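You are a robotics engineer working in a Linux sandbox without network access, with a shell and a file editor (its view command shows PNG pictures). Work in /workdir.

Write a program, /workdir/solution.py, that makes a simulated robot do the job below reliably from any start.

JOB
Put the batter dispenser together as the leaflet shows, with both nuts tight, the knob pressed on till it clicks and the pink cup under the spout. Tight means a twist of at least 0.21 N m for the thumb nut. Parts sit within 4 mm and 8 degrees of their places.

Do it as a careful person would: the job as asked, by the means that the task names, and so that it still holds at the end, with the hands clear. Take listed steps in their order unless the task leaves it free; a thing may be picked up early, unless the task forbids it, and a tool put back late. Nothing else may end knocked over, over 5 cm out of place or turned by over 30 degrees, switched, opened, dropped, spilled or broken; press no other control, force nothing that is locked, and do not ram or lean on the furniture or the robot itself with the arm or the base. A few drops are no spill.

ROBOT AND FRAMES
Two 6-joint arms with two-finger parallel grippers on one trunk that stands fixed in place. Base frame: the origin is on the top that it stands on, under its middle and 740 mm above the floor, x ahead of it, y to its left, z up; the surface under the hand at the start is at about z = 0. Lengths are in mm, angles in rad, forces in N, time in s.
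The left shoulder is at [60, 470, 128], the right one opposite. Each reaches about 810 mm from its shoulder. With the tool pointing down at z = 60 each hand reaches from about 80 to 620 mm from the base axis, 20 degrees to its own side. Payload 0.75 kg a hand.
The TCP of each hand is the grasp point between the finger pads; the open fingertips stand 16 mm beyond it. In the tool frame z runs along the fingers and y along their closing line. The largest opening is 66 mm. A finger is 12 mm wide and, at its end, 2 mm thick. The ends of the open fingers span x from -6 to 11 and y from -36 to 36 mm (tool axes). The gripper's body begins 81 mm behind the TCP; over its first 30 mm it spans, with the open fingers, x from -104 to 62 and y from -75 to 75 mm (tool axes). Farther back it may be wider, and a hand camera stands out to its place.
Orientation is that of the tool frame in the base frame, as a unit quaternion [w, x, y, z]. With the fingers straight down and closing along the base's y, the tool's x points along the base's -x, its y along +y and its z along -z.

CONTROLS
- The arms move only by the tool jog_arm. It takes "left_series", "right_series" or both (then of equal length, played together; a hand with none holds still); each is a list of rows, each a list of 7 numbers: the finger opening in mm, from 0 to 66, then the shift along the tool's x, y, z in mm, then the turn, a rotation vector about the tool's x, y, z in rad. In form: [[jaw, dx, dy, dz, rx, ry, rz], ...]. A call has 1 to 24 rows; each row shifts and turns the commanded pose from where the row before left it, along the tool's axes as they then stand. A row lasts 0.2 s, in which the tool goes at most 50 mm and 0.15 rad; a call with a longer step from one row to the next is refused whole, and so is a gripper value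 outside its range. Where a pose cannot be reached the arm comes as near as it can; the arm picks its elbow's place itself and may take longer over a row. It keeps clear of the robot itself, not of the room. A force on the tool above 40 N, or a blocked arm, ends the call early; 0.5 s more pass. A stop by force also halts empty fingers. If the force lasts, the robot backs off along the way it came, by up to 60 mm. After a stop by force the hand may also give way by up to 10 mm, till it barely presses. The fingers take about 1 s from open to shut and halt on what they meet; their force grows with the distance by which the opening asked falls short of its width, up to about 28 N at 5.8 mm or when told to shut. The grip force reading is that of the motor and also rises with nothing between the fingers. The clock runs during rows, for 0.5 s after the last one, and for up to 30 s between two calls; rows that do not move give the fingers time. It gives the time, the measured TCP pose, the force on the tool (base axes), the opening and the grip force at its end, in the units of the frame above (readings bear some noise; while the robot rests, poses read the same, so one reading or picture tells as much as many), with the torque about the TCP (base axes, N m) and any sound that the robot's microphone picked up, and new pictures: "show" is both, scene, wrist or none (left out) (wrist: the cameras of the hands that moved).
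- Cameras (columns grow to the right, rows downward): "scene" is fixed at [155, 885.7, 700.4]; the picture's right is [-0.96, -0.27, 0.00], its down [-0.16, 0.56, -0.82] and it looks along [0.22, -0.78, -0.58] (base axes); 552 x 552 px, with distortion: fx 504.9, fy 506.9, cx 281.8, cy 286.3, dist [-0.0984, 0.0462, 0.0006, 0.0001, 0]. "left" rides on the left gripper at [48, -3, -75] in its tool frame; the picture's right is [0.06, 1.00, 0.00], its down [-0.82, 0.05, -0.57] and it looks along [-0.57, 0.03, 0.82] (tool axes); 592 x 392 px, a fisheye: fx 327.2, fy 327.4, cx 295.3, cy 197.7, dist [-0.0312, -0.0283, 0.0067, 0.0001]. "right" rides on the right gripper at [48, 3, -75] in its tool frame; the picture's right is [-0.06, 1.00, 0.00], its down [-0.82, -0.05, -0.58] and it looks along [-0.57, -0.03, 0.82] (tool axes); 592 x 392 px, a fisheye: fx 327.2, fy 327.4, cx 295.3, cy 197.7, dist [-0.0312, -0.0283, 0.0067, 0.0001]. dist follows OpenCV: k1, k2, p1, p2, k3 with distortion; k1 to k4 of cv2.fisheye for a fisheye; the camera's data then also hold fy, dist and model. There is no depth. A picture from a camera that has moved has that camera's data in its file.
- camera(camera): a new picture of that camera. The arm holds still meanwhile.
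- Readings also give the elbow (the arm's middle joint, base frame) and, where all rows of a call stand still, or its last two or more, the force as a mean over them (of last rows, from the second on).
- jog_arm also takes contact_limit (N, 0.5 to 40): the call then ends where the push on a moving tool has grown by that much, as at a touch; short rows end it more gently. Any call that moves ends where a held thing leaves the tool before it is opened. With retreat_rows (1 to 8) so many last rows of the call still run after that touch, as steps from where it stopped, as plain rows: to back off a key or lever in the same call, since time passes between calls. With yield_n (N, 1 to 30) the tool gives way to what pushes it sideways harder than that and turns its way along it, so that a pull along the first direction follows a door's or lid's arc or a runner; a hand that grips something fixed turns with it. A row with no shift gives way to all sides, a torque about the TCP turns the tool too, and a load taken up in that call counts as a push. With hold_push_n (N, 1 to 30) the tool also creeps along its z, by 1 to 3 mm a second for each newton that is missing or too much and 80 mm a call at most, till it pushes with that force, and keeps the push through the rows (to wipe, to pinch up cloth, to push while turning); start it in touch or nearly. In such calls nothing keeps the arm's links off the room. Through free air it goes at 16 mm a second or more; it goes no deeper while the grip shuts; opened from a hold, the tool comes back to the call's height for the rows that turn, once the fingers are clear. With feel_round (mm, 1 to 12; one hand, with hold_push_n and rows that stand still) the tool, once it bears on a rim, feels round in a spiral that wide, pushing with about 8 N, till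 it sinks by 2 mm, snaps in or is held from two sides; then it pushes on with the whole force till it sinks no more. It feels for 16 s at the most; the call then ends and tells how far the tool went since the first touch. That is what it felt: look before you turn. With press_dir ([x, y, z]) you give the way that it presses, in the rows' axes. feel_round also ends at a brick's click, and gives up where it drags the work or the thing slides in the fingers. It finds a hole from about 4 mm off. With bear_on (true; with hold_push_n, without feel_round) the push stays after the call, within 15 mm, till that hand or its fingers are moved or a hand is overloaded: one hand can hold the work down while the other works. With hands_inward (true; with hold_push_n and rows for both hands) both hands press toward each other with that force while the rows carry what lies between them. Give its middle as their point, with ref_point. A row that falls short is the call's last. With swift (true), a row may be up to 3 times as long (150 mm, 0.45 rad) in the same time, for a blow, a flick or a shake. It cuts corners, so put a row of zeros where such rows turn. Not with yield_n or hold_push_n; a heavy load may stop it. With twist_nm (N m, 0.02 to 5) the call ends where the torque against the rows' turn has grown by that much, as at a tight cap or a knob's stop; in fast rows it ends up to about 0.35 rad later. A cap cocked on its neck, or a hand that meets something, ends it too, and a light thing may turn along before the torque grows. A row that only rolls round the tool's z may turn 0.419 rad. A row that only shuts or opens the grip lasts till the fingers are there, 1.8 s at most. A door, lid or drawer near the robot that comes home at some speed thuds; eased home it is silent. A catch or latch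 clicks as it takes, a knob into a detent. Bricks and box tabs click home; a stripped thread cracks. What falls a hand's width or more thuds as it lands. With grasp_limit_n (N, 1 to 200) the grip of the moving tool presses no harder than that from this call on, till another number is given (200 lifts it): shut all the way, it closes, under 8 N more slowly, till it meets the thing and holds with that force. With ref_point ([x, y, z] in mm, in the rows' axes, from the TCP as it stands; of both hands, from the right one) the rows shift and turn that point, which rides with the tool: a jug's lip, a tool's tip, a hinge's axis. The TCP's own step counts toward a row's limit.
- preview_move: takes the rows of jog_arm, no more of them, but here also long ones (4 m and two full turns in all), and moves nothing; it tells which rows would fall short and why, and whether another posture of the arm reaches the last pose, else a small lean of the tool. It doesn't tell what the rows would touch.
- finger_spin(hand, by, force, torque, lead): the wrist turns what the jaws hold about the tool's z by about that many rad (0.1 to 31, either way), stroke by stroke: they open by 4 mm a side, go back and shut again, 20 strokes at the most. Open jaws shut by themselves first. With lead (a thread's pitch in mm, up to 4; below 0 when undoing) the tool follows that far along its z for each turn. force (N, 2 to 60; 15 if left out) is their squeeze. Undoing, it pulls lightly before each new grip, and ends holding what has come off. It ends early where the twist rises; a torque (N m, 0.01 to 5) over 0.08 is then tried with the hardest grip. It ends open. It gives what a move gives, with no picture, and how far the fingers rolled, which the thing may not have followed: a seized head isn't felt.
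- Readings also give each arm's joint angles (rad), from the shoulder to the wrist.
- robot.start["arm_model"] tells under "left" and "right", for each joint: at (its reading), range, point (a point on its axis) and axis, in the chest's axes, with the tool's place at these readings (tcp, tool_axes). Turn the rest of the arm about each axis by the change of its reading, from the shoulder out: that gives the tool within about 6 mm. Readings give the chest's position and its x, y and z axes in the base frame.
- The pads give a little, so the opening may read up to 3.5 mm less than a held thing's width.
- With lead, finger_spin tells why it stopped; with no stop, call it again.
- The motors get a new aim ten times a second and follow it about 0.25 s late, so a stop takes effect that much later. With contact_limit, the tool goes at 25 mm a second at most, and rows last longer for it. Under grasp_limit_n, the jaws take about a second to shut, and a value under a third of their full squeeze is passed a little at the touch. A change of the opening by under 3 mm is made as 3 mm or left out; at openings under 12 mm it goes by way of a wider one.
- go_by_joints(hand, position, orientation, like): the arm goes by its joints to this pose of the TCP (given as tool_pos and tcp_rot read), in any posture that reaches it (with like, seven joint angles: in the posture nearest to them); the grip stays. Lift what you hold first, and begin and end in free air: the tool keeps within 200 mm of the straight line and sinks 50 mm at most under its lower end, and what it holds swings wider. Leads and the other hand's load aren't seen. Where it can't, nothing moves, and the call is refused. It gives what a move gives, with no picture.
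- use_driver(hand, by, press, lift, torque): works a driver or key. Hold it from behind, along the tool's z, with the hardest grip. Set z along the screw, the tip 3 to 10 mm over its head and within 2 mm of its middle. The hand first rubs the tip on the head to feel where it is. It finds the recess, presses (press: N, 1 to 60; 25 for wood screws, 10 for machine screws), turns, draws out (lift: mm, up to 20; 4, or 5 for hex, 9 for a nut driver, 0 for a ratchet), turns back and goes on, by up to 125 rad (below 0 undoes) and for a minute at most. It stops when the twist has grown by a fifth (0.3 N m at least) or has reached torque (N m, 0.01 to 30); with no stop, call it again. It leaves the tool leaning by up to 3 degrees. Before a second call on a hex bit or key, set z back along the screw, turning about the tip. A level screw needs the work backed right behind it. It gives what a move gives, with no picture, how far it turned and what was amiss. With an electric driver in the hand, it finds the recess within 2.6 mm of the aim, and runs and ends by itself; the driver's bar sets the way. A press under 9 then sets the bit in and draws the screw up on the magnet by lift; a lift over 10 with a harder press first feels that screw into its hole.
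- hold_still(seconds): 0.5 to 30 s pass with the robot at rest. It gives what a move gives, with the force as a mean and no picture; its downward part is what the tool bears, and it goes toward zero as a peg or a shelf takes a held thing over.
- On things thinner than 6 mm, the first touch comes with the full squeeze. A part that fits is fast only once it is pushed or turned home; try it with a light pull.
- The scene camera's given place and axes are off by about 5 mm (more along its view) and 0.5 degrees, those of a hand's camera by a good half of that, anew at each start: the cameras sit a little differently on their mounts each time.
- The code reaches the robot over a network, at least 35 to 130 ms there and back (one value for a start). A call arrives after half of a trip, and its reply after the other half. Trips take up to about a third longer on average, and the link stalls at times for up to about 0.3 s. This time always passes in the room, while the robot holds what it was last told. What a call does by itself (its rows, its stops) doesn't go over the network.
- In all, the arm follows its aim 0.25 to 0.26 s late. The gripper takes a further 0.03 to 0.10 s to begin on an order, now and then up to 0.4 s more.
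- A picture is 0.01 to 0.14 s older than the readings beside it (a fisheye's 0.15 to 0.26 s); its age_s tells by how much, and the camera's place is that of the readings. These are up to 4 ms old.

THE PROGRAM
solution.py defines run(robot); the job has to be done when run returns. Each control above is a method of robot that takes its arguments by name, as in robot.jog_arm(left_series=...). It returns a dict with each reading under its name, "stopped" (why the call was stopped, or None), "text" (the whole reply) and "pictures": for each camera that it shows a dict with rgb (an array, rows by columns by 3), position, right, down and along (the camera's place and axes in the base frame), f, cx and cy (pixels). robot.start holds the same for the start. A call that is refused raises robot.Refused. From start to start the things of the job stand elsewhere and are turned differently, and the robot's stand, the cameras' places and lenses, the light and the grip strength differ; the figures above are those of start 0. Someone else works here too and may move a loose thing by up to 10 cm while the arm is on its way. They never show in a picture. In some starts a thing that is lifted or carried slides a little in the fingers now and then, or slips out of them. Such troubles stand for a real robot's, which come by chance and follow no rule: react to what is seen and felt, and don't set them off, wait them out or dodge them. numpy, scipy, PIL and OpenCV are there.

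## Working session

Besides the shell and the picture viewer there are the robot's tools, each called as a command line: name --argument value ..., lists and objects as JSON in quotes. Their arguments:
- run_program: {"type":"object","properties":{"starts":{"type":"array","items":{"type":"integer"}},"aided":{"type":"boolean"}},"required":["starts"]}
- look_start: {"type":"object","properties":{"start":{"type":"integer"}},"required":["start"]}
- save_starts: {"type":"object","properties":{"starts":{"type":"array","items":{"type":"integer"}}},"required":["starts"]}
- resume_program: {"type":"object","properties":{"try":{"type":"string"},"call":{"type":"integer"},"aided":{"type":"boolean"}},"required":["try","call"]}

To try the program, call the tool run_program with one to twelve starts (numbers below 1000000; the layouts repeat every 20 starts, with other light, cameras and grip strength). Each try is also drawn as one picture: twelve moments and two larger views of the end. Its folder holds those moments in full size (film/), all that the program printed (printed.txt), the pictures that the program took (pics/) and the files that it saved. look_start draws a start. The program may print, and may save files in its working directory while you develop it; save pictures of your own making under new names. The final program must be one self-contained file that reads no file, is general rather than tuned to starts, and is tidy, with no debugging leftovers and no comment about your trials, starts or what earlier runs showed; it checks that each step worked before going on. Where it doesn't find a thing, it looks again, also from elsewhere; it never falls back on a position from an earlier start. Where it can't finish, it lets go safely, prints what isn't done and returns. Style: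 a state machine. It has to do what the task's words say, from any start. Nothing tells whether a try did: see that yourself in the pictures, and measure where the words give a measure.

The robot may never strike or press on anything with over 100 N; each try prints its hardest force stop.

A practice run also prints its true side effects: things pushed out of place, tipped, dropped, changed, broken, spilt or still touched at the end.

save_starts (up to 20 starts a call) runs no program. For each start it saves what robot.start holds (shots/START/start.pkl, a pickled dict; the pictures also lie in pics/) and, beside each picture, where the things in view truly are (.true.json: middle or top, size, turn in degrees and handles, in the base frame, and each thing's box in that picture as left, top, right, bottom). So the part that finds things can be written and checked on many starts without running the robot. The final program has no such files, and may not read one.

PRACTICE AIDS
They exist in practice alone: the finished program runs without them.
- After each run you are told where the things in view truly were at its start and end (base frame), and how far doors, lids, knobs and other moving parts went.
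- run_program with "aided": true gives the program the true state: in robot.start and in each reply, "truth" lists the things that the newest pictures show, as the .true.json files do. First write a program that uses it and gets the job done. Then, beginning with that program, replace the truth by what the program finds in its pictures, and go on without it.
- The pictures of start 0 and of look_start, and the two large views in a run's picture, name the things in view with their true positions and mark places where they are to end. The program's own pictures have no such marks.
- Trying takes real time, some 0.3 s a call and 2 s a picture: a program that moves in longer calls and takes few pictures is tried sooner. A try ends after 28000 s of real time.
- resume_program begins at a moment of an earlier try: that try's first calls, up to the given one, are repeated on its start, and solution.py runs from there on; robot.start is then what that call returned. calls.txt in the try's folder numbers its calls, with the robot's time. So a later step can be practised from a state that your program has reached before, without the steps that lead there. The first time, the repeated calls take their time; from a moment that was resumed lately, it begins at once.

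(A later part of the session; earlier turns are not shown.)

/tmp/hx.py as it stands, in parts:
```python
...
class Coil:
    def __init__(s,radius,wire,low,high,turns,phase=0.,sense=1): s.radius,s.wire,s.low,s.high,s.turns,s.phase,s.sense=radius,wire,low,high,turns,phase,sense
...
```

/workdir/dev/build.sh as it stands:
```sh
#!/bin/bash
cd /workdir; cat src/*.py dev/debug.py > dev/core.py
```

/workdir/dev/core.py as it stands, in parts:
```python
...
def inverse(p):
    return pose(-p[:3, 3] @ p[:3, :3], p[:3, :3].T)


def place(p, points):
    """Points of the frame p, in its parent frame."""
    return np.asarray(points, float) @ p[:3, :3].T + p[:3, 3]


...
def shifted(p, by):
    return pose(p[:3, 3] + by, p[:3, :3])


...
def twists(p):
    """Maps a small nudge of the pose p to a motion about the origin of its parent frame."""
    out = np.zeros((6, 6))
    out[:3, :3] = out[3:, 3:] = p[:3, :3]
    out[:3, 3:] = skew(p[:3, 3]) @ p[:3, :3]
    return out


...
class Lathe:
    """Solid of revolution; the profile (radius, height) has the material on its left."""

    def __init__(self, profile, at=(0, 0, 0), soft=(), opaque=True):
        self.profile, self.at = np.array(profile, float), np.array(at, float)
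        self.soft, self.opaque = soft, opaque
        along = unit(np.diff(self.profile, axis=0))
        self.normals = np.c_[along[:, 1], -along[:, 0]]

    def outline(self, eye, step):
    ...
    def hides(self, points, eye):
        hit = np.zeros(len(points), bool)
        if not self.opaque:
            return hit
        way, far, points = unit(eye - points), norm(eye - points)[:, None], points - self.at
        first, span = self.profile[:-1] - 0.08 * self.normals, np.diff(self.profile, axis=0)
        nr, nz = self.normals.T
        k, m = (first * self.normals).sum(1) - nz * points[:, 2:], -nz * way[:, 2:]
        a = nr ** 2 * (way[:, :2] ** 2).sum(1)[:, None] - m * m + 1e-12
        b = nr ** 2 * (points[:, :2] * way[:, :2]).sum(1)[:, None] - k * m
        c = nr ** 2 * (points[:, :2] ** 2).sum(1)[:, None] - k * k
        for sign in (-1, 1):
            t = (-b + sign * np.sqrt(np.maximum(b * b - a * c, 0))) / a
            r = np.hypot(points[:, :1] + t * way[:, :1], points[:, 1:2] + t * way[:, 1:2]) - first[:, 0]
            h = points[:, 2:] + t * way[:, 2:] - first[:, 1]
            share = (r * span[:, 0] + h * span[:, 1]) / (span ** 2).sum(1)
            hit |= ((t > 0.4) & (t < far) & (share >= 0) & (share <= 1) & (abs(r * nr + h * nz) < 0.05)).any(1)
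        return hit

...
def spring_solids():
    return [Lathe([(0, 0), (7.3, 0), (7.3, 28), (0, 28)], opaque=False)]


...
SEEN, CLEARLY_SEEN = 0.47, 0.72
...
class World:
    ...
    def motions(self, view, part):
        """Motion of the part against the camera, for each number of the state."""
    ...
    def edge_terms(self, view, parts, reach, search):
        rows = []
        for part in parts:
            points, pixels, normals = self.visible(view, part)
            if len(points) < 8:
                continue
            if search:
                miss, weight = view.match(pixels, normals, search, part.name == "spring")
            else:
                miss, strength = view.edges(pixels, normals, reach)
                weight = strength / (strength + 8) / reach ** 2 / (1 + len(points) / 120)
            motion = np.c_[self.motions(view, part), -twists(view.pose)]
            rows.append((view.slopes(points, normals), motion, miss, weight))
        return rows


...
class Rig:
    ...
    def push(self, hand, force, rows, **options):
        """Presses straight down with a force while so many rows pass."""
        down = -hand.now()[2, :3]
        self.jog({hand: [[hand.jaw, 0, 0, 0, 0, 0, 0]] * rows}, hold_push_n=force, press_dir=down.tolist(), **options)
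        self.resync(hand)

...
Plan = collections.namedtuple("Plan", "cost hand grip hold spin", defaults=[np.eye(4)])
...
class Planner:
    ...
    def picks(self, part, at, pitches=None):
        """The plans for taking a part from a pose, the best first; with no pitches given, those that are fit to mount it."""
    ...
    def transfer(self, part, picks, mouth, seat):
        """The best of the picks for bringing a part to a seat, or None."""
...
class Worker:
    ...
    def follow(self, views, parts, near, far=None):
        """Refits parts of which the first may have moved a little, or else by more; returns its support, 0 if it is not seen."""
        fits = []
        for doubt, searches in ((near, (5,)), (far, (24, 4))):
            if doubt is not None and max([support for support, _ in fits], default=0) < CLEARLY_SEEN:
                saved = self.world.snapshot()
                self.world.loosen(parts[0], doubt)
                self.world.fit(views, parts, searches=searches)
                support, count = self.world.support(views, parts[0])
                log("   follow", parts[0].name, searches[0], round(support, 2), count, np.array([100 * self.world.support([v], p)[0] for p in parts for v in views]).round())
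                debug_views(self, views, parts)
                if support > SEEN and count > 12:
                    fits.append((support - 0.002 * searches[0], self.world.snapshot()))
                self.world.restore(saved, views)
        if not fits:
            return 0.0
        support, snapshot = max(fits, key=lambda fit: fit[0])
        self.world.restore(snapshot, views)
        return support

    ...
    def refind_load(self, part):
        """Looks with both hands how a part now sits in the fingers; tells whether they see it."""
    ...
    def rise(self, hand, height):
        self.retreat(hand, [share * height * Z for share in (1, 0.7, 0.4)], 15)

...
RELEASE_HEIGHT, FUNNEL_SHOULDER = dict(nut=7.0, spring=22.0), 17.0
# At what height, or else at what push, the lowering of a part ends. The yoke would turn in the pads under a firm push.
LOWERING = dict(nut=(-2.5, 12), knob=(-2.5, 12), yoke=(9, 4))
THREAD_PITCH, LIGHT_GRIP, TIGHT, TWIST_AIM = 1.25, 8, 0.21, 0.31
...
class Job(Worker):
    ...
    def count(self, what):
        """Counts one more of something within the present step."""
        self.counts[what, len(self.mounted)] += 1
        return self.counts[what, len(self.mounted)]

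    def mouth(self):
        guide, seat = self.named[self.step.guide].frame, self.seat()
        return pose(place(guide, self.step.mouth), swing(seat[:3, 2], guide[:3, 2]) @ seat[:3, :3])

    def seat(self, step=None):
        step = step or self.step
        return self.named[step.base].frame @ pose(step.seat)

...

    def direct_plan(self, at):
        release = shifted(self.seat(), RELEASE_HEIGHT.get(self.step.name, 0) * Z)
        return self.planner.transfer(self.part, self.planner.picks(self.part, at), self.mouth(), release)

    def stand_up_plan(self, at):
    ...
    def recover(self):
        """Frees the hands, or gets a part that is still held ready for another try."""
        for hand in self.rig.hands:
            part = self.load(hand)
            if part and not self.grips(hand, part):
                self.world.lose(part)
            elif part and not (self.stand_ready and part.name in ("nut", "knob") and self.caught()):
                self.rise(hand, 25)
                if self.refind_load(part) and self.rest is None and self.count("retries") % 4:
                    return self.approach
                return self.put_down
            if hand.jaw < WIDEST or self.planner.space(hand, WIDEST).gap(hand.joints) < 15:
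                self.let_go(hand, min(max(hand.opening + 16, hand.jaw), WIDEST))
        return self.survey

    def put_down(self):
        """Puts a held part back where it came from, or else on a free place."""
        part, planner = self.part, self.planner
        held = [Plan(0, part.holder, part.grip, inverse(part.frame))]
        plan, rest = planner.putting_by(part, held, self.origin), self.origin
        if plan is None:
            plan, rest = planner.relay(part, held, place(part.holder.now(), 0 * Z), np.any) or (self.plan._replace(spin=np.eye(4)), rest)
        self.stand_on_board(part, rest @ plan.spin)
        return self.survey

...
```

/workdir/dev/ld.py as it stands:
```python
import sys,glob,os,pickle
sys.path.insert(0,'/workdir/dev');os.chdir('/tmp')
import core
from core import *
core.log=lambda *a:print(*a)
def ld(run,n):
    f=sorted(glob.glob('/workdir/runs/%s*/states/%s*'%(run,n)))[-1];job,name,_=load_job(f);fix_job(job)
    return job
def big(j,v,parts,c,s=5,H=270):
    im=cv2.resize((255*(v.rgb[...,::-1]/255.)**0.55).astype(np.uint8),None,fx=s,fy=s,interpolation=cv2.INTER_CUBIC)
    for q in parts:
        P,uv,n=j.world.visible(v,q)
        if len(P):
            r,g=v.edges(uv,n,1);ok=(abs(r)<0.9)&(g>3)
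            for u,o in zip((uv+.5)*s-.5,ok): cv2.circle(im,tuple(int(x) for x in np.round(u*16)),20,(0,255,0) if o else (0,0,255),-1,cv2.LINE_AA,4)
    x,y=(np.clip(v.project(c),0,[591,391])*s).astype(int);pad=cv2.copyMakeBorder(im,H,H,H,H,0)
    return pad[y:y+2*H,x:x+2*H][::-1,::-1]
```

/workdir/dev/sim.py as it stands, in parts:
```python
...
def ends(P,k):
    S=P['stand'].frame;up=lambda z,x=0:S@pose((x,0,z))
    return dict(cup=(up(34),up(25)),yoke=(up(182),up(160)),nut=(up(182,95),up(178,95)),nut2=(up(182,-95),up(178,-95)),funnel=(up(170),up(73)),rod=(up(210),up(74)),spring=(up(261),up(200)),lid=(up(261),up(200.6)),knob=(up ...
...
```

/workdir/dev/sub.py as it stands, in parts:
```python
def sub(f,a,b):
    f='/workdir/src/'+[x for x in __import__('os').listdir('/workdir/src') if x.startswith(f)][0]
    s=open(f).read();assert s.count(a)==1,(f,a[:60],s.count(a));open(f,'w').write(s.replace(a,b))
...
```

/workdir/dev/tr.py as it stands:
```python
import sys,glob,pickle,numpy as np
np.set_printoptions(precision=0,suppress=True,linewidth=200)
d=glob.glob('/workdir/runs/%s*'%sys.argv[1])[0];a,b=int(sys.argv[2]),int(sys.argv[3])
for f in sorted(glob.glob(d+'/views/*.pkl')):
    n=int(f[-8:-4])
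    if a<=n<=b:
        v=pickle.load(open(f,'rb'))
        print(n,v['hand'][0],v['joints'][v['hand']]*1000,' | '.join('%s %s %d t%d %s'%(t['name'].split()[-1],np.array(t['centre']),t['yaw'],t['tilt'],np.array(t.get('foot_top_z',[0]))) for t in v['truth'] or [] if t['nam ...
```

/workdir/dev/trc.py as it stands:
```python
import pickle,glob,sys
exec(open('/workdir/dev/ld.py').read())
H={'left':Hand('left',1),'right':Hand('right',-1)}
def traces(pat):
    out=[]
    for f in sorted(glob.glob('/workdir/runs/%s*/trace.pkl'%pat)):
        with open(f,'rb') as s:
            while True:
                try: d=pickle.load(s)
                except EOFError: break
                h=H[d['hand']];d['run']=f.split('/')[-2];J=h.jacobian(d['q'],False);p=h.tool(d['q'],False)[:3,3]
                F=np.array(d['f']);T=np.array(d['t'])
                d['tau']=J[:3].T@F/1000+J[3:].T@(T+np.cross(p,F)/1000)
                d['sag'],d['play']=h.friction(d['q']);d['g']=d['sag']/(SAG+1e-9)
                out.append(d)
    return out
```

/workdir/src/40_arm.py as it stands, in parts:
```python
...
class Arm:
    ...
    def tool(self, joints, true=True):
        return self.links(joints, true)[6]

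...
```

```bash
cd /workdir; export OMP_NUM_THREADS=1; python3 /tmp/sp.py old 6.7,.65,1.35,26.6,7.35 1 0.1; cat dev/fnd.py; cat dev/sub.py; cat src/80_plans.py
```

```text
031_start41 pitch 180 sup [69. 67. 69.] moved [-0.4  0.4  0.1] err [ 2.3  1.2 -1.1  1.9  0.4 -1.1]
031_start47 pitch 180 sup [59. 67. 67.] moved [-0.5 -0.4  0.3] err [ 0.2  0.6 -1.1  0.1  0.5 -0.9]
031_start49 pitch 180 sup [56. 48. 54.] moved [-1.   1.5  1.2] err [ 0.6  1.2 -0.9  0.5  0.6 -0.7]
032_start67 pitch 20 sup [57. 53. 58.] moved [ 0.7 -1.5  0.8] err [-0.5 -0.8 -1.  -0.1 -0.3 -0.9]
033_start80 pitch 30 sup [62. 63.  0.] moved [-0.  -0.1  0.8] err [ 1.   1.  -1.6  0.6  0.7 -1.9]
033_start87 pitch 20 sup [63. 69. 71.] moved [-0.2  0.4  0.6] err [ 0.6  0.7 -1.3  0.8  0.6 -1.4]
033_start90 pitch 40 sup [60. 52. 51.] moved [ 0.3 -1.   0.7] err [-0.4  0.4 -0.8  0.1 -0.1  0.3]
034_start104 pitch 20 sup [60. 54. 60.] moved [-1.9 -0.9  1.5] err [ 0.9  0.1  0.2  0.7 -0.5 -0.2]
034_start119 pitch 30 sup [60. 49. 51.] moved [-0.5  0.4 -0.1] err [ 0.4  1.2 -0.7  0.1  1.1 -0.2]
036_start121 pitch 20 sup [56. 47. 54.] moved [-1.1 -0.6  0.1] err [ 0.5  0.  -0.8  0.4  0.7 -1.5]
036_start122 pitch 30 sup [63. 59. 64.] moved [-1.4  0.2  0.4] err [ 2.4  0.1 -2.3  0.1  0.5 -1.3]
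036_start127 pitch 20 sup [62. 52. 57.] moved [ 0.2 -1.2  0.8] err [ 0.6  0.1 -1.3 -0.   0.6 -1.3]
036_start128 pitch 20 sup [68. 76. 69.] moved [0.7 0.3 0.4] err [ 0.2  0.6 -1.4 -0.2  1.  -1.6]
036_start129 pitch 20 sup [76. 72. 74.] moved [-0.5  0.   0.3] err [-0.5 -0.1 -0.9  0.5 -0.3 -1.1]
036_start132 pitch 20 sup [48. 52. 56.] moved [ 0.2 -0.1  0.4] err [-0.7 -1.   0.2 -0.8 -0.3 -1.6]
036_start133 pitch 20 sup [54. 67. 69.] moved [0.1 0.1 0.8] err [ 0.   0.2 -0.9 -0.3  0.2 -0.9]
036_start139 pitch 30 sup [ 0. 51. 54.] moved [-1.   0.3  1.8] err [ 0.2  1.2 -1.  -0.5  1.2 -0.6]
['old', '6.7,.65,1.35,26.6,7.35', '1', '0.1'] 0.35 0.74 [ 0.3  0.4 -1. ] [0.7 0.6 0.6] [-0.8 -0.5 -0.3 -0.2 -0.1 -0.   0.1  0.1  0.1  0.1  0.4  0.5  0.5  0.6  0.7  0.8  1.9]
from sim import *
import core
def one(d,verbose=False):
    n=int(d.split('start')[-1]);T=truth_of(n)
    w=Worker(Fake(0));V=load_views(w.rig,d,0,30);F=Finder(w.world,w.board);t=time.time()
    ok=F.find_board(V);b=[t for t in T if 'board' in t['name']][0]
    s='%d board %s %.2f %s %.1fs'%(n,ok,w.world.support(V,w.board)[0],(w.board.frame[:3,3]-b['centre'])[:2],time.time()-t)
    E=[]
    for nm in 'stand leaflet lid yoke funnel cup knob rod nut nut spring'.split():
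        t=time.time();p=Part(nm)
        if not F.find(V,p): s+='\n   %s NOT FOUND'%nm;continue
        c=place(p.frame,p.middle)-(w.board.frame[:3,3]-b['centre'])*[1,1,0];tr=min([t for t in T if NAMES[t['name']]==nm],key=lambda t:norm(c-t['centre']))
        e=norm(c-tr['centre']);tl=angle_between(p.frame[:3,2],Z)/DEG
        tr['n']=tr.get('n',0)+1;E.append((nm,c-tr['centre'],tl-tr['tilt'],w.world.support(V,p)[0]))
        if verbose or nm!='leaflet' and (e>7 or abs(tl-tr['tilt'])>20) or nm=='leaflet' and norm(c-tr['centre']-[50,0,-36])>14: s+='\n   %s err %s tilt %.0f/%.0f sup %.2f %.1fs'%(nm,c-tr['centre'],tl,tr['tilt'],w.world.support(V,p)[0],time.time()-t)
    return s,E
if __name__=='__main__':
    from multiprocessing import Pool
    ds=[d for d in sorted(glob.glob('../runs/01[01]_start*')) if len(sys.argv)<2 or d.split('start')[-1] in sys.argv[1:]]
    if len(ds)==1: print(one(ds[0],True)[0])
    else:
        A=[]
        for s,E in Pool(2).imap(one,ds): print(s,flush=True);A+=E
        for nm in COLOURS:
            e=np.array([np.r_[a[1],a[2],a[3]*100] for a in A if a[0]==nm]);print(nm,np.median(e,0),e.std(0),e[:,4].min().round())
def sub(f,a,b):
    f='/workdir/src/'+[x for x in __import__('os').listdir('/workdir/src') if x.startswith(f)][0]
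    s=open(f).read();assert s.count(a)==1,(f,a[:60],s.count(a));open(f,'w').write(s.replace(a,b))
def between(f,a,b,new):
    """replaces from the start of a up to (not including) b"""
    f='/workdir/src/'+[x for x in __import__('os').listdir('/workdir/src') if x.startswith(f)][0]
    s=open(f).read();assert s.count(a)==1,(f,a,s.count(a));i=s.index(a);j=len(s) if b is None else s.index(b,i+1);open(f,'w').write(s[:i]+new+s[j:])
# ------------------------------------------------------------------------------ plans

APPROACH, HOVER, LIFT = 45.0, 16.0, 40.0
ANY_PITCH = (0, 15, 30, 45, 60, 75, 90, 105, 120, 135, 145)
LYING = dict(knob=90, nut=38, cup=78, funnel=66)

# A hold is the tool's pose in the part's frame. Spin turns the part's goal about its axis.
Plan = collections.namedtuple("Plan", "cost hand grip hold spin", defaults=[np.eye(4)])


def hold_at(grip, pitch, side=1, heading=0.0):
    rotation = facing(heading, pitch)
    point = np.array(grip.point, float) * [1, side, 1]
    position = point - rotation @ [2 * abs(np.sin(pitch)), 0, grip.depth]
    lowest = place(pose(position, rotation), [(-3, 0, FINGERTIP), (8, 0, FINGERTIP)])[:, 2].min()
    return pose(position + Z * max(grip.low - lowest, 0) * (abs(pitch) < 1.3), rotation)


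def holds(grip, pitches):
    signed = sorted({sign * pitch for pitch in pitches for sign in (1, -1)}, key=abs)
    return [(pitch * DEG, hold_at(grip, pitch * DEG, side)) for pitch in signed for side in ((1, -1) if grip.point[1] else (1,))]


def gape(grip):
    return min(WIDEST, grip.width + 24)


def release_gape(grip):
    return min(WIDEST, grip.width + 16)


def backed(tool, distance):
    return tool @ pose(-distance * Z)


def righted(frame):
    """The frame spun about its z so that its y lies level."""
    level = frame[2, :3]
    return frame @ pose(0 * Z, turn(Z * np.arctan2(level[1], level[0])))


def resting(part, spot, rotation=np.eye(3)):
    """The pose in which a part with this rotation lies on a spot."""
    frame = pose(spot - rotation @ part.middle, rotation)
    return shifted(frame, Z * (spot[2] - place(frame, part.skin)[:, 2].min()))


class Planner:
    """Chooses grasps, routes and viewpoints from what the world model holds."""

    def __init__(self, rig, board):
        self.rig, self.world, self.board = rig, rig.world, board

    def skins(self, skip=()):
        return [place(part.pose_at(self.rig.postures()), part.skin) for part in self.world.parts if part not in skip]

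    def space(self, hand, opening=None, skip=(), alone=False, extra=()):
        held = [part for part in self.world.parts if part.holder is hand]
        obstacles, other = self.skins(held + list(skip)) + list(extra), self.rig.other(hand)
        if not alone:
            obstacles.append(arm_skin(other.links(other.joints), other.opening))
        load = place(held[0].frame, held[0].skin) if held and held[0] not in skip else None
        return Space(hand, self.board, obstacles, hand.opening if opening is None else opening, load)

    @staticmethod
    def best(space, options, margins):
        """Of (key, tool poses) options, the most comfortable one with room: (cost, key), or None."""
        ranked = []
        for key, tools in options:
            costs = [min(map(discomfort, space.hand.postures(tool, margin=0.08)), default=np.inf) for tool in (tools[0], tools[-1])]
            ranked.append((np.mean(costs), key, tools))
        found = []
        for cost, key, tools in sorted(ranked, key=lambda option: option[0]):
            if cost > min([total for total, _ in found], default=50):
                break
            path = space.along(tools, margins)
            if path:
                found.append((cost + 0.05 * max(12 - space.gap(path[0]), 0) + 0.1 * max(3 - space.gap(path[-1]), 0), key))
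        return min(found, key=lambda option: option[0], default=None)

    def pick_up(self, space, part, at, hold, most):
        """The best turn of a hold about the part's axis for taking it, raised by most at most: (cost, hold), or None."""
        for rise in np.linspace(0, most, 1 + int(np.ceil(most / 3))):
            options = []
            for spin in part.spins():
                tool = shifted(at @ spin @ hold, rise * Z)
                if tool[2, 2] < -0.15 and abs(tool[2, 1]) < 0.5 and space.hand.postures(shifted(tool, LIFT * Z)):
                    options.append((inverse(at) @ tool, [backed(tool, APPROACH), backed(tool, APPROACH / 2), tool]))
            found = self.best(space, options, (7, 2, 1.5))
            if found or not options:
                return found and (found[0] + 0.05 * rise, found[1])
        return None

    def set_down(self, space, part, mouth, seat, hold):
        """The best spin of a part's goal for bringing it there: (cost, spin), or None."""
        options = []
        for spin in part.spins():
            first, last = mouth @ spin @ hold, seat @ spin @ hold
            if last[2, 2] < 0.05 and abs(last[2, 1]) < 0.5:
                options.append((spin, [shifted(first, HOVER * Z), blend(first, last, 0.5), backed(last, APPROACH), last]))
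        return self.best(space, options, (6, 2, 7, 1.5))

    def picks(self, part, at, pitches=None):
        """The plans for taking a part from a pose, the best first; with no pitches given, those that are fit to mount it."""
        found = []
        for hand, (rank, grip) in itertools.product(self.rig.hands, enumerate(GRIPS[part.name])):
            space = self.space(hand, gape(grip), [part], True, [place(at, part.skin)])
            for pitch, hold in holds(grip, pitches or grip.pitches):
                pick = self.pick_up(space, part, at, hold, grip.rise)
                if pick:
                    found.append(Plan(pick[0] + 0.5 * pitch ** 2 + 0.3 * (pitch < 0) + rank, hand, grip, pick[1]))
        return sorted(found, key=lambda pick: pick.cost)

    def transfer(self, part, picks, mouth, seat):
        """The best of the picks for bringing a part to a seat, or None."""
        plans, spaces = [], functools.cache(lambda hand, grip: self.space(hand, release_gape(grip), [part], True, [place(seat, part.skin)]))
        for pick in picks:
            put = all(plan.cost > pick.cost for plan in plans) and self.set_down(spaces(pick.hand, pick.grip), part, mouth, seat, pick.hold)
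            if put:
                plans.append(pick._replace(cost=pick.cost + put[0], spin=put[1]))
        return min(plans, key=lambda plan: plan.cost, default=None)

    def putting_by(self, part, picks, rest):
        return self.transfer(part, picks[:8], shifted(rest, (LIFT - HOVER) * Z), rest)

    def free_spots(self, part, near, keep_off=()):
        """Places on the board, or on the table before it, that have room round them, the nearest first."""
        grid = np.array([(x, y, BOARD_TOP * (x > -BOARD_HALF[0])) for x in range(-275, 126, 25) for y in range(-325, 326, 25)])
        grid = place(self.board.frame, grid[abs(abs(grid[:, 0]) - BOARD_HALF[0]) > part.reach + 10 + 20 * (grid[:, 2] == 0)])
        points = np.vstack(self.skins([part, self.board]) + FIXTURES + list(keep_off)
                           + [place(self.board.frame, solid.skin(8)) for solid in self.board.solids[1:]])
        room = cKDTree(points[:, :2]).query(grid[:, :2])[0] - part.reach
        order = np.argsort(norm(grid - near) - 2 * np.minimum(room, 70))
        return grid[order][room[order] > 22]

    def relay(self, part, picks, near, onward, keep_off=()):
        """A plan and a pose for standing a part on the board, such that onward(pose) holds; or None."""
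        for spot in self.free_spots(part, near, keep_off)[:30] if picks else ():
            rest = resting(part, spot)
            plan = self.putting_by(part, picks, rest)
            if plan and onward(rest):
                return plan, rest
        return None

    def lay_down(self, part, picks, near, onward):
        """A plan and a pose for laying a part on its side, or a little short of that, such that onward(pose on its side) holds; or None."""
        for short, spot, heading in itertools.product((0, 10), self.free_spots(part, near)[:30:3] if picks else (), np.arange(0, 360, 30) * DEG):
            lying, rest = [resting(part, spot, turn(Z * heading) @ turn(Y * (LYING[part.name] + more) * DEG)) for more in (0, short)]
            plan = self.putting_by(part, picks, rest)
            if plan and onward(lying):
                return plan, rest
        return None

    def clear_share(self, hand, eye, focus, parts, radius):
        """How much of the parts' outlines near the focus an eye would see."""
        shares, postures = [], self.rig.postures()
        for part in parts:
            points = part.outline(part.pose_at(postures), eye, 0.02)[0]
            points = points[norm(points - focus) < radius]
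            if len(points):
                shares.append(self.world.in_sight(hand, eye, points, part, postures, self.rig.openings()).mean())
        return (min(shares) + np.mean(shares)) / 2 if shares else 1.0

    def viewpoint(self, hand, focus, parts, avoid=(), distances=(165, 210, 280), slopes=(12, 25, 40, 60), radius=30.0):
        """A posture whose camera sees much of the parts near the focus, from a new side: (score, posture)."""
        space, options = self.space(hand, WIDEST), []
        for heading, slope, distance in itertools.product(np.arange(0, 360, 20) * DEG, slopes, distances):
            rotation = facing(heading, (55 - slope) * DEG)
            sight = rotation @ hand.mount[:3, 2]
            tool = pose(focus - distance * sight - rotation @ hand.mount[:3, 3], rotation)
            joints = min(hand.postures(tool, margin=0.1), key=discomfort, default=None)
            if joints is not None and joints[2] > 0.4 and abs(joints[4]) > 0.25:
                fresh = min([norm(np.cross(sight, unit(focus - eye))) for eye in avoid], default=1)
                merit = (0.25 + fresh) * min(distances) / distance * np.exp(-0.15 * discomfort(joints) - 0.002 * abs(slope - slopes[1]))
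                options.append((merit, joints, focus - distance * sight))
        found = []
        for merit, joints, eye in sorted(options, key=lambda option: -option[0]):
            if len(found) > 24 or merit < max([score for score, _ in found], default=0):
                break
            if space.gap(joints) > 30:
                found.append((merit * self.clear_share(hand, eye, focus, parts, radius), joints))
        return max(found, key=lambda option: option[0], default=(0, None))
```

```bash
cd /workdir; export OMP_NUM_THREADS=1; (cd dev; time python3 fnd.py > /tmp/fnd_old.txt; tail -12 /tmp/fnd_old.txt; grep -c . /tmp/fnd_old.txt; grep -B3 "spring " /tmp/fnd_old.txt | head -20); python3 - <<'E'
exec(open('/workdir/dev/sub.py').read())
sub('30','''    return [Lathe([(0, 0), (7.3, 0), (7.3, 28), (0, 28)], opaque=False)]''',
'''    wire = 0.65 * np.array([(np.cos(angle), np.sin(angle)) for angle in np.arange(9) * np.pi / 4])
    return [Lathe(wire + (6.7, height), soft=range(9)) for height in (1.35, 26.6)] + [Lathe([(7.35, 1.85), (7.35, 25.1)])]''')
sub('20','''def __init__(self, profile, at=(0, 0, 0), soft=(), opaque=True):
        self.profile, self.at = np.array(profile, float), np.array(at, float)
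        self.soft, self.opaque = soft, opaque
''','''def __init__(self, profile, at=(0, 0, 0), soft=()):
        self.profile, self.at, self.soft = np.array(profile, float), np.array(at, float), soft
''')
sub('20','''        if not self.opaque:
            return hit
''','')
sub('20','''"""Solid of revolution; the profile (radius, height) has the material on its left."""''','''"""Solid of revolution; the profile (radius, height) has the material on its left. Its soft corners show no crease."""''')
sub('60','''            motion = np.c_[self.motions(view, part), -twists(view.pose)]
''','''            if part.name == "spring" and part.holder is view.owner:
                weight = 0.1 * weight  # the fingers leave only the end coils to be seen, which misjudge the depth
            motion = np.c_[self.motions(view, part), -twists(view.pose)]
''')
E
dev/build.sh; cd dev; python3 fnd.py > /tmp/fnd_new.txt; tail -12 /tmp/fnd_new.txt; grep -B3 "spring " /tmp/fnd_new.txt | head -20
```

```text
36 board True 0.71 [ 0.1 -2. ] 1.7s
37 board True 0.58 [ 1.9 -1.7] 1.6s
leaflet [ 48.2   0.6 -39.   29.4  92.7] [1.8 1.6 1.3 0.5 5.3] 80.0
stand [-0.   0.2  5.7  0.1 80.5] [0.7 0.7 0.5 0.4 5.8] 59.0
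yoke [ 0.2  0.9 -0.6  0.3 82.6] [1.5 0.5 0.4 0.3 5.1] 68.0
lid [-1.2 -0.2 -0.8  0.4 83.8] [1.9 0.6 0.7 0.2 3.8] 75.0
funnel [ 0.2 -0.5  1.1  0.3 71.7] [1.7 1.4 0.7 0.3 6.2] 54.0
rod [ 0.4 -0.2  1.8  0.4 79.3] [1.  1.1 0.5 0.1 4.4] 71.0
knob [ 0.3  0.5 -0.5  1.2 78.6] [ 1.2  0.8  1.7 35.5  5.3] 65.0
cup [-0.3  0.5 -0.3  0.5 67.5] [1.  0.7 0.6 0.5 7.5] 59.0
nut [ 0.1  0.5 -1.3  2.6 80.9] [ 1.1  1.3  1.6 16.7  9. ] 50.0
spring [ 0.1 -0.3  0.3  1.1 79.1] [1.2 1.1 0.8 2.9 4.5] 68.0
28
knob [ 0.3  0.5 -0.5  1.2 78.6] [ 1.2  0.8  1.7 35.5  5.3] 65.0
cup [-0.3  0.5 -0.3  0.5 67.5] [1.  0.7 0.6 0.5 7.5] 59.0
nut [ 0.1  0.5 -1.3  2.6 80.9] [ 1.1  1.3  1.6 16.7  9. ] 50.0
spring [ 0.1 -0.3  0.3  1.1 79.1] [1.2 1.1 0.8 2.9 4.5] 68.0
36 board True 0.71 [ 0.1 -2. ] 1.9s
37 board True 0.58 [ 1.9 -1.7] 1.7s
leaflet [ 48.2   0.6 -39.   29.4  92.7] [1.8 1.6 1.3 0.5 5.3] 80.0
stand [-0.   0.2  5.7  0.1 80.5] [0.7 0.7 0.5 0.4 5.8] 59.0
yoke [ 0.2  0.9 -0.6  0.3 82.6] [1.5 0.5 0.4 0.3 5.1] 68.0
lid [-1.2 -0.2 -0.8  0.4 83.8] [1.9 0.6 0.7 0.2 3.8] 75.0
funnel [ 0.2 -0.5  1.1  0.3 71.7] [1.7 1.4 0.7 0.3 6.2] 54.0
rod [ 0.4 -0.2  1.8  0.4 79.3] [1.  1.1 0.5 0.1 4.4] 71.0
knob [ 0.3  0.5 -0.5  1.2 78.6] [ 1.2  0.8  1.7 35.5  5.3] 65.0
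cup [-0.3  0.5 -0.3  0.5 67.5] [1.  0.7 0.6 0.5 7.5] 59.0
nut [ 0.1  0.5 -1.3  2.6 80.9] [ 1.1  1.3  1.6 16.7  9. ] 50.0
spring [-0.1  0.2  0.7  2.7 69.1] [1.3 1.2 1.1 2.3 5.4] 58.0
knob [ 0.3  0.5 -0.5  1.2 78.6] [ 1.2  0.8  1.7 35.5  5.3] 65.0
cup [-0.3  0.5 -0.3  0.5 67.5] [1.  0.7 0.6 0.5 7.5] 59.0
nut [ 0.1  0.5 -1.3  2.6 80.9] [ 1.1  1.3  1.6 16.7  9. ] 50.0
spring [-0.1  0.2  0.7  2.7 69.1] [1.3 1.2 1.1 2.3 5.4] 58.0
real	4m1.595s
user	7m35.287s
sys	0m1.982s
```

```bash
cd /workdir; python3 - <<'E'
exec(open('/workdir/dev/sub.py').read())
sub('86','if support > SEEN and count > 12:','if support > SEEN - 0.1 * (parts[0].name == "spring") and count > 12:')
sub('90','''# At what height, or else at what push, the lowering of a part ends. The yoke would turn in the pads under a firm push.
LOWERING = dict(nut=(-2.5, 12), knob=(-2.5, 12), yoke=(9, 4))''','''# At what height, or else at what push, the lowering of a part ends. Yoke and spring would turn in the pads under a firm push.
LOWERING = dict(nut=(-2.5, 12), knob=(-2.5, 12), yoke=(9, 4), spring=(1, 5))''')
sub('90','''    def direct_plan(self, at):
        release = shifted(self.seat(), RELEASE_HEIGHT.get(self.step.name, 0) * Z)
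        return self.planner.transfer(self.part, self.planner.picks(self.part, at), self.mouth(), release)
''','''    def mounting_plan(self, picks):
        return self.planner.transfer(self.part, picks, self.mouth(), shifted(self.seat(), RELEASE_HEIGHT.get(self.step.name, 0) * Z))

    def direct_plan(self, at):
        return self.mounting_plan(self.planner.picks(self.part, at))
''')
sub('90','''                self.rise(hand, 25)
                if self.refind_load(part) and self.rest is None and self.count("retries") % 4:
                    return self.approach
                return self.put_down
''','''                self.rise(hand, 25)
                return self.try_again if self.refind_load(part) and self.rest is None else self.put_down
''')
sub('90','''    def put_down(self):
        """Puts a held part back where it came from, or else on a free place."""
        part, planner = self.part, self.planner
        held = [Plan(0, part.holder, part.grip, inverse(part.frame))]
''','''    def as_held(self):
        return [Plan(0, self.part.holder, self.part.grip, inverse(self.part.frame))]

    def try_again(self):
        """Plans anew for the part as it now sits in the fingers; after some tries, or if it sits badly, it is taken afresh."""
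        plan = self.count("retries") % 4 and self.mounting_plan(self.as_held())
        if not plan:
            return self.put_down
        self.plan = plan
        return self.approach

    def put_down(self):
        """Puts a held part back where it came from, or else on a free place."""
        part, planner, held = self.part, self.planner, self.as_held()
''')
E
dev/build.sh; for s in 122 139 127 128 129; do echo == $s; grep -n "TROUBLE" runs/036_start$s/log.txt; done
```

```text
== 122
95: 109  256 TROUBLE the stand does not come along
322: 471  723 TROUBLE no free route for the right hand
325: 477  730 TROUBLE a move was stopped: None
345: 507  771 TROUBLE the nut is not where it was
565: 785 1119 TROUBLE the spring does not go on
604: 807 1153 TROUBLE the spring does not go on
641: 827 1179 TROUBLE the spring does not go on
659: 831 1185 TROUBLE a pose is out of reach
== 139
218: 342  575 TROUBLE the nut is not in sight
378: 591  899 TROUBLE the nut is not where it was
603: 886 1255 TROUBLE the spring does not go on
621: 890 1260 TROUBLE a pose is out of reach
641: 898 1268 TROUBLE the spring has slipped
659: 902 1273 TROUBLE a pose is out of reach
== 127
95: 110  264 TROUBLE the cup is not in sight
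== 128
221: 256  463 TROUBLE the yoke does not go on
328: 388  625 TROUBLE the nut is not seen on its stud
== 129
494: 599  851 TROUBLE the rod does not go on
```

```bash
cd /workdir; sed -n 80,97p runs/036_start122/log.txt | cut -c1-260; echo; sed -n 312,350p runs/036_start122/log.txt | cut -c1-260; cat src/75_space.py
```

```text
  66  212 site [288.9  41.2  12. ] [  0.    0.  -91.8] deg 12 []
  71  218    follow stand 5 0.86 761 [86.]
  75  221    follow stand 5 0.82 799 [82.]
  84  227    follow stand 5 0.91 549 [91.]
  90  230    follow stand 5 0.88 586 [88.]
  99  238    slide [288.9 101.2  12. ] [ -0.    0.  178.2] deg [136.  139.2 -15.9 -19.1] [-0.5 -0.9  2.5 -0.7 -2.9 -0.8] [array([ -8.5,   3.7, -12.6]), array([-1.9, -8.8, -9.2])] [-12.1 -23.4]
 100  239    slide [288.9 101.2  12. ] [ -0.    0.  178.2] deg [136.  139.2 -15.9 -19.1] [ 0.3 -0.6  7.1  0.1 -3.9  4.3] [array([ -2.2,  -0.5, -12.8]), array([  1.8,   1.1, -10.8])] [-47.5 -60.5]
 101  241    slide [273.9 101.2  12. ] [ -0.    0.  178.2] deg [151.  154.2 -30.9 -34.1] [ 3.5 -0.1  2.8  3.3 -3.7  3. ] [array([ 6.8, -7.3, -7.3]), array([  2.4,   5.8, -10.6])] [-61.  -72.8]
 102  243    slide [273.9  86.2  12. ] [   0.     0.  -171.8] deg [159.4 146.5 -38.6 -24.5] [ 1.9 -1.2  3.4  1.6 -1.2  0.8] [array([ 5.5, -8.5, -9.5]), array([ 3.1, 11.2, -7.3])] [-66.6 -73.4]
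 103  245    slide [258.9  71.2  12. ] [   0.     0.  -161.8] deg [131.9 157.  -58.2 -27.1] [ 2.  -0.2  4.5  1.2 -0.3  1.4] [array([  7. ,  -7.9, -11.5]), array([ 2.7,  9.8, -6.5])] [-66.9 -72.5]
 104  247    slide [243.9  56.2  12. ] [   0.     0.  -151.8] deg [102.  149.1 -74.4 -27.2] [2.6 1.9 7.  2.1 0.7 2. ] [array([  6.5,  -6.6, -10.2]), array([ 2.9, 10.2, -7.4])] [-60.8 -70.2]
 105  249    slide [258.9  41.2  12. ] [   0.     0.  -141.8] deg [100.1 158.1 -57.2   4.6] [-1.4  1.6  8.  -5.9  5.   5.5] [array([ 3.3, -6.9, -8.5]), array([-0.8, 12.9, -9. ])] [-54.3 -67.7]
 106  251    slide [258.9  41.2  12. ] [   0.     0.  -131.8] deg [ 81.9 156.3 -51.6  22.8] [ -3.6  -1.4  11.  -12.1   2.9   8.2] [array([ 1.9, -9.1, -6.4]), array([ -7.8,   0.7, -13.6])] [-51.1 -25.1]
 107  253    slide [258.9  41.2  12. ] [   0.     0.  -121.8] deg [ 62.7 147.6 -42.9  42. ] [ -3.   -2.8  12.7 -17.7   3.2  11.3] [array([  4.3, -11. ,  -2.8]), array([-12.4,   0.4, -12.2])] [-34.6 -19.7]
 108  255    slide [258.9  41.2  12. ] [   0.     0.  -111.8] deg [ 43.2 136.  -31.3  61.5] [  2.   -4.3  13.9 -24.2   3.4  11.9] [array([  5.9, -10.3,   0. ]), array([-15.5,   3.1,  -7.2])] [-29.4 -15.4]
 109  256 TROUBLE the stand does not come along
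 109  256 STATE recover the cup in the ring
 113  262 STATE survey the cup in the ring

 461  693      lower h 2.4 push 2.5 off [ 1.7 -2.2] [ 7.4 -5.4 11.4]
 462  694      lower h 2.4 push 6.5 off [ 1.3 -1.7] [10.  -9.2 11.2]
 463  695      lower h 2.4 push 9.9 off [ 0.9 -1.3] [ 9.2 -8.8 12.3]
 464  696   <jog_arm> None left hand out of reach, approached as far as the arm can: row 1 (row 1: the arm can't take that pose from this posture; short by 0.0 mm and 0.052 rad)
 465  698 STATE next_step the second nut tight
 469  702       nut bonus 0.00 support 0.77 210 [417.2 -27.7  20.6] tilt 1
 469  702 STATE assess the second nut tight
 469  702 STATE choose_grasp the second nut tight
 469  702 plan right 0.32 pitch 0 None
 469  702 STATE pick the second nut tight
 471  723 TROUBLE no free route for the right hand
 471  723 STATE recover the second nut tight
 471  723 STATE survey the second nut tight
 477  730 TROUBLE a move was stopped: None
 477  730 STATE recover the second nut tight
 477  730 STATE survey the second nut tight
 500  752    board [367.   77.6  -0. ] [ 0.  -0.   0.2] deg (np.float64(0.8593213877239801), 2623)
 500  754    follow stand 5 0.84 2265 [ 78.  88.  78.  97.  88.  75.  88.  89. 100.  88.  67.  57.  74.   0.  59.  68.   0.  74.   0.  52.  92.  94.  98.   0.  96.  96.  92.  81.   0.  98.  78.  65.  79.   0.  91.  82.  83.   0.   0.
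   0.  83.  87.  87.  86.  87.  84.  87.  86.  90.  85.]
 500  754 STATE next_step the second nut tight
 504  761       nut bonus 0.00 support 0.47 217 [416.  -32.5  24.7] tilt 3
 504  761       nut bonus 0.00 support 0.31 226 [416.9 -33.7  22.2] tilt 45
 504  761       nut bonus 0.00 support 0.34 227 [416.1 -36.9  20.9] tilt 40
 504  761       nut bonus 0.00 support 0.34 228 [414.6 -35.1  23.1] tilt 58
 504  761       nut bonus 0.00 support 0.27 225 [415.4 -35.6  23.1] tilt 60
 504  761       nut bonus 0.00 support 0.53 215 [413.9 -37.7  21.7] tilt 2
 504  761       nut bonus 0.00 support 0.26 214 [416.8 -29.8  20.1] tilt 2
 504  761 STATE assess the second nut tight
 504  761 STATE choose_grasp the second nut tight
 504  761 plan right 0.31 pitch 0 None
 504  761 STATE pick the second nut tight
 507  771    follow nut 5 0.0 142 [0.]
 507  771    follow nut 24 0.0 142 [0.]
 507  771 TROUBLE the nut is not where it was
 507  771 STATE recover the second nut tight
 509  772 STATE survey the second nut tight
 536  800    board [366.9  77.5  -0.1] [ 0.  -0.   0.2] deg (np.float64(0.8560704960835509), 3064)
 536  803    follow stand 5 0.86 2508 [ 91.  80.  91.  85.  88.  87.  87.  75.  81.  88.  94.  90.  55.  76.  62. 100.  90.  65.  68.  72. 100.  69.  74.  56.  94.  93.  93.  93.  99.  97.  98.  96.  94.  79.  91.  95.  88.  85.   0.
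  75.  83.   0.   0.   0.  80.   0.   0.   0.  90.  87.  83.  79.  86.  84.  94.  83.  85.  87.  84.  88.]
# ------------------------------------------------------------------------- free space

ROOMY, TALLEST, CEILING = 50.0, 215.0, 680.0
FIXTURES = [tube(0, radius, height, (x, y, 0)).skin(20) for x, y, radius, height in
            ((60, 470, 105, 25), (60, -470, 105, 25), (60, 470, 65, 120), (60, -470, 65, 120), (0, 0, 60, 90))]
FIXTURES.append(place(pose(70 * Z, turn(-0.33 * Y)), tube(0, 45, 700, 0 * Z).skin(25)))
BOX_EDGES = HAND_BODY[2].skin(20)


def ground(board, points, edge=0.0):
    """Height to keep above: the board, the bare table, or the clutter and the wall beyond it."""
    if board.frame is None:
        return np.where(abs(points[:, 1]) < 420, TALLEST, 90.0) * (points[:, 0] > 130)
    x, y, _ = local(board.frame, points).T
    on_board = (abs(x) < BOARD_HALF[0] + edge) & (abs(y) < BOARD_HALF[1] + edge)
    return np.where(x > 380, CEILING, np.where(y < -420, 90.0, BOARD_TOP * on_board))


def discomfort(joints):
    """Grows toward the joints' limits and the postures in which the arm moves badly."""
    ends = np.minimum(joints - JOINT_RANGE[:, 0], JOINT_RANGE[:, 1] - joints)
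    near = np.r_[0.35 - ends, 0.75 - joints[2], joints[2] - 2.2, 0.6 - abs(joints[4])].clip(0)
    return 0.3 * abs(joints[3]) + 0.12 * abs(joints[5]) + 8 * near @ near


class Space:
    """What one arm, with its load, has to keep clear of."""

    def __init__(self, hand, board, obstacles, opening, load=None):
        self.hand, self.board, self.fingers = hand, board, finger_hulls(round(opening))
        points = np.vstack(FIXTURES + obstacles)
        self.points = points[points[:, 2] > ground(board, points, -2) + 1.5]
        sparse = self.points[::5]
        self.sparse = sparse[norm(sparse[:, :2] - hand.shoulder()[:2]) > 110]
        self.corners = np.vstack([hull.corners for hull in self.fingers + HAND_BODY])
        self.spare = np.where(self.corners[:, 2] < -60, 5.0, 0.0)
        self.load = None if load is None else cKDTree(load)
        if load is not None:
            self.corners = np.vstack([self.corners, load[::7]])
            self.spare = np.pad(self.spare, (0, len(load[::7])))
        self.low, self.high = self.corners.min(0) - ROOMY, self.corners.max(0) + ROOMY

    def gap(self, joints):
        """The least clearance in this posture, up to ROOMY."""
        frames = self.hand.links(joints)
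        shoulder, elbow, wrist = [frame[:3, 3] for frame in frames[1:4]]
        corners, box = place(frames[6], self.corners), place(frames[6], BOX_EDGES)
        gaps = [ROOMY, (corners[:, 2] - ground(self.board, corners) - self.spare).min(), CEILING - max(corners[:, 2].max(), elbow[2]),
                4 * (norm((wrist - shoulder)[:2]) - 138), 5 * (segment_gap(box, elbow, wrist).min() - 28),
                segment_gap(corners, shoulder, elbow).min() - LINK_RADII[0],
                segment_gap(self.sparse, shoulder, elbow).min() - LINK_RADII[0],
                segment_gap(self.sparse, elbow, wrist).min() - LINK_RADII[1]]
        near = local(frames[6], self.points)
        near = near[((near > self.low) & (near < self.high)).all(1)]
        if len(near) and min(gaps) > 0:
            gaps += [hull.gap(near).min() for hull in self.fingers] + [hull.gap(near).min() - 5 for hull in HAND_BODY]
            if self.load is not None:
                gaps.append(self.load.query(near, distance_upper_bound=ROOMY)[0].min() - 2)
        return min(gaps)

    def along(self, tools, margins):
        """Postures through the tool poses that keep their margins, or None."""
        path, like = [], None
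        for tool in tools:
            options = self.hand.postures(tool, margin=0.08)
            joints = min(options, key=discomfort if like is None else functools.partial(travel, like), default=None)
            if joints is None or joints[2] < 0.35 or abs(joints[4]) < 0.25 or (path and abs(joints - like).max() > 0.6):
                return None
            path, like = path + [joints], joints
        return path if all(self.gap(joints) > margin for joints, margin in zip(path, np.broadcast_to(margins, len(path)))) else None

    def route(self, start, goal):
        return self.search(start, goal, 24, 0.08) or self.search(start, goal, 14, 0.03)

    def search(self, start, goal, margin, widening):
        """Waypoints to the goal; the margin shrinks only toward ends that lie nearer to things."""
        ends = [(joints, self.gap(joints) - 1.5) for joints in (start, goal)]

        def spare(joints):
            return self.gap(joints) - min(margin, *(gap + widening * travel(joints, end) for end, gap in ends))

        def passable(a, b):
            share, length = 0.0, travel(a, b) + 1e-6
            while share < 1:
                room = spare(a + (b - a) * share)
                if room < 0:
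                    return False
                share += max(room, 9) / length
            return True

        if passable(start, goal):
            return [goal]
        dice, nodes = np.random.default_rng(0), [start, goal, self.hand.home]
        for end, rise in itertools.product((start, goal), (40, 90, 160)):
            tool = self.hand.tool(end)
            ways = [Z, -tool[:3, 2]] + [unit(aside + Z / 2) for aside in (X, Y, -X, -Y) if rise < 100]
            ways = [self.hand.posture_near(shifted(tool, way * rise), end) for way in ways]
            nodes += [joints for joints in ways + [end - np.eye(6)[1] * rise / 400] if joints is not None]
        verdicts = {}
        for spread in (0.15, 0.3, 0.45):
            nodes += [start + (goal - start) * dice.random() + dice.normal([0, -spread, 0, 0, 0, 0], spread) for _ in range(24)]
            inside = [(joints > JOINT_RANGE[:, 0] + 0.1).all() and (joints < JOINT_RANGE[:, 1] - 0.1).all() for joints in nodes]
            usable = np.array([i < 2 or (inside[i] and spare(joints) >= 0) for i, joints in enumerate(nodes)])
            lengths = (travel(np.array(nodes)[:, None], np.array(nodes)) + 60) * np.outer(usable, usable)
            for _ in range(150):
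                for edge in [edge for edge, good in verdicts.items() if not good]:
                    lengths[edge] = 0
                before, chain = shortest_path(lengths, indices=0, return_predecessors=True)[1], [1]
                while chain[0] > 0:
                    chain.insert(0, before[chain[0]])
                if chain[0] < 0:
                    break
                for edge in zip(chain, chain[1:]):
                    if edge not in verdicts:
                        verdicts[edge] = passable(nodes[edge[0]], nodes[edge[1]])
                    if not verdicts[edge]:
                        break
                else:
                    return [nodes[i] for i in chain[1:]]
        return None
```

```bash
cd /workdir; sed -n 285,326p runs/036_start122/log.txt | cut -c1-200 | grep -v "lower h"; python3 dev/tr.py 036_start122 460 540 nut | awk 'NR%3==1' | cut -c1-200; python3 - <<'E'
exec(open('/workdir/dev/trc.py').read())
np.set_printoptions(precision=2)
for d in traces('036_start122'):
    if 463<=d['n']<=480: print(d['n'],d['hand'][0],d['q'],d['c'],H[d['hand']].tool(d['q'],False)[:3,3].round(),d['f'])
E
```

```text
 431  664 STATE check the first nut tight
 432  665    TRUTH dispenser stand [285.0, 34.0, 103.0] -93.0 0 [12.0, 193.0]
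 432  665    TRUTH thumb nut [290.0, 129.0, 188.0] 71.0 0 [180.0, 197.0]
 432  665    TRUTH thumb nut [501.0, 245.0, 21.0] -72.0 0 [12.0, 29.0]
 432  665    follow nut 5 0.71 135 [71. 88. 96.]
 432  665    follow nut 24 0.84 132 [84. 87. 96.]
 432  666 check nut 0.79 [ 0.5 -0.4  4.3]
 432  666 STATE step_done the first nut tight
 432  666 STATE next_step the first nut tight
 436  671       nut bonus 0.00 support 0.73 231 [501.5 245.3  20.7] tilt 0
 436  671 STATE assess the second nut tight
 436  671 STATE choose_grasp the second nut tight
 436  672 plan left 0.89 pitch 30 [417.8 -23.5  11.8]
 436  672 STATE pick the second nut tight
 438  674    follow nut 5 0.67 144 [67.]
 438  675    follow nut 24 0.67 144 [67.]
 442  677    follow nut 5 0.63 169 [63.]
 442  677    follow nut 24 0.63 169 [63.]
 450  681    grip opening 30.8
 452  682    follow nut 5 0.65 130 [65.]
 452  683    follow nut 24 0.81 135 [81.]
 452  683    in hand [ 9.   0.  18.2] [   0.3 -148.4   -0.3] deg
 452  683 STATE put_by the second nut tight
 455  687    follow nut 5 0.88 137 [88. 84.]
 464  696   <jog_arm> None left hand out of reach, approached as far as the arm can: row 1 (row 1: the arm can't take that pose from this posture; short by 0.0 mm and 0.052 rad)
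 465  698 STATE next_step the second nut tight
 469  702       nut bonus 0.00 support 0.77 210 [417.2 -27.7  20.6] tilt 1
 469  702 STATE assess the second nut tight
 469  702 STATE choose_grasp the second nut tight
 469  702 plan right 0.32 pitch 0 None
 469  702 STATE pick the second nut tight
 471  723 TROUBLE no free route for the right hand
 471  723 STATE recover the second nut tight
 471  723 STATE survey the second nut tight
 477  730 TROUBLE a move was stopped: None
 477  730 STATE recover the second nut tight
467 l [  676.   829.   875.   403.  1384. -1471.] nut [290. 129. 188.] 71 t0 [180. 197.] | nut [416. -27.  21.] 168 t0 [12. 29.]
476 l [1325.  -33. 1421.  -46. 1748.  767.] nut [290. 129. 188.] 71 t0 [180. 197.] | nut [416. -27.  21.] 168 t0 [12. 29.]
484 l [ 734. -244. 1625.    4. 1753.  699.] nut [290. 129. 188.] 71 t0 [180. 197.] | nut [416. -27.  21.] 168 t0 [12. 29.]
491 r [1264. -135. 1538.   31. 1760.  549.] nut [290. 129. 188.] 71 t0 [180. 197.] | nut [416. -27.  21.] 168 t0 [12. 29.]
497 r [ 451.   54. 1300.   41. 1799. -613.] nut [290. 129. 188.] 71 t0 [180. 197.] | nut [416. -27.  21.] 168 t0 [12. 29.]
504 r [ 746.   56. 2210.  506.  322. -690.] nut [290. 129. 188.] 71 t0 [180. 197.] | nut [394. -89.  21.] 168 t0 [12. 29.]
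514 l [1273.   48. 1308.    2. 1789.  747.] nut [290. 129. 188.] 71 t0 [180. 197.] | nut [394. -89.  21.] 168 t0 [12. 29.]
520 l [ 549.  244. 1049.   10. 1853. -321.] nut [290. 129. 188.] 71 t0 [180. 197.] | nut [394. -89.  21.] 168 t0 [12. 29.]
527 r [1234.   45. 1334.   25. 1787.  739.] nut [290. 129. 188.] 71 t0 [180. 197.] | nut [394. -89.  21.] 168 t0 [12. 29.]
533 r [ 539.  224. 1074.   33. 1849. -304.] nut [290. 129. 188.] 71 t0 [180. 197.] | nut [394. -89.  21.] 168 t0 [12. 29.]
540 l [  713.   916.   584.   396.  1567. -1386.] nut [290. 129. 188.] 71 t0 [180. 197.] | nut [394. -89.  21.] 168 t0 [12. 29.]
463 l [ 0.76  0.96  0.79  0.59  1.3  -1.47] [ 0.77  0.97  0.81  0.57  1.3  -1.48] [420. -23.  35.] [9.2, -8.8, 12.3]
464 l [ 0.76  0.96  0.78  0.59  1.3  -1.46] [ 0.77  0.97  0.81  0.57  1.3  -1.48] [420. -23.  35.] [-4.8, 3.6, -1.2]
465 l [ 0.71  0.83  0.91  0.61  1.28 -1.53] [ 0.73  0.86  0.78  0.57  1.39 -1.47] [432.   3.  70.] [7.0, -7.5, -0.4]
466 l [ 0.68  0.83  0.88  0.4   1.38 -1.47] [ 0.69  0.91  0.7   0.37  1.52 -1.43] [457.  52.  63.] [-5.9, 4.2, -1.1]
468 r [ 0.75  0.06  2.19  0.46  0.34 -0.65] [ 0.75  0.07  2.2   0.55  0.33 -0.72] [ 348. -161.   73.] [1.7, 0.5, 2.4]
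470 l [ 0.29 -0.49  1.69  0.03  1.75 -0.01] [ 0.39 -0.39  1.53 -0.04  1.85  0.05] [278. 398. 334.] [2.3, -0.5, 2.4]
471 l [ 0.39 -0.45  1.68 -0.01  1.72  0.03] [ 0.47 -0.33  1.5  -0.07  1.81  0.06] [286. 379. 329.] [-2.4, 1.0, -3.5]
472 r [ 0.39 -0.44  1.68  0.05  1.71 -0.04] [ 0.36 -0.45  1.67  0.07  1.71 -0.06] [ 285. -367.  328.] [0.7, 0.2, -4.3]
473 l [ 0.49 -0.59  1.88 -0.    1.84 -1.1 ] [ 0.56 -0.49  1.73 -0.05  1.94 -1.08] [213. 389. 295.] [2.2, -0.5, 3.0]
475 l [ 1.33 -0.03  1.42 -0.05  1.75  0.77] [ 1.3   0.06  1.27 -0.04  1.86  0.72] [153. 137. 285.] [-0.4, 4.5, -3.3]
477 l [ 0.89  0.32  0.96  0.03  1.86 -0.35] [ 0.89  0.32  0.96  0.03  1.86 -0.35] [330. 124. 283.] [-3.9, 5.0, -4.5]
478 l [ 0.36 -0.44  1.66  0.01  1.71 -0.01] [ 0.37 -0.46  1.67 -0.    1.71  0.01] [293. 382. 332.] [3.6, -2.2, 4.2]
479 l [ 1.28 -0.15  1.52  0.    1.76  0.55] [ 1.3  -0.14  1.52  0.    1.76  0.56] [148. 172. 292.] [-1.3, 4.1, -4.0]
```

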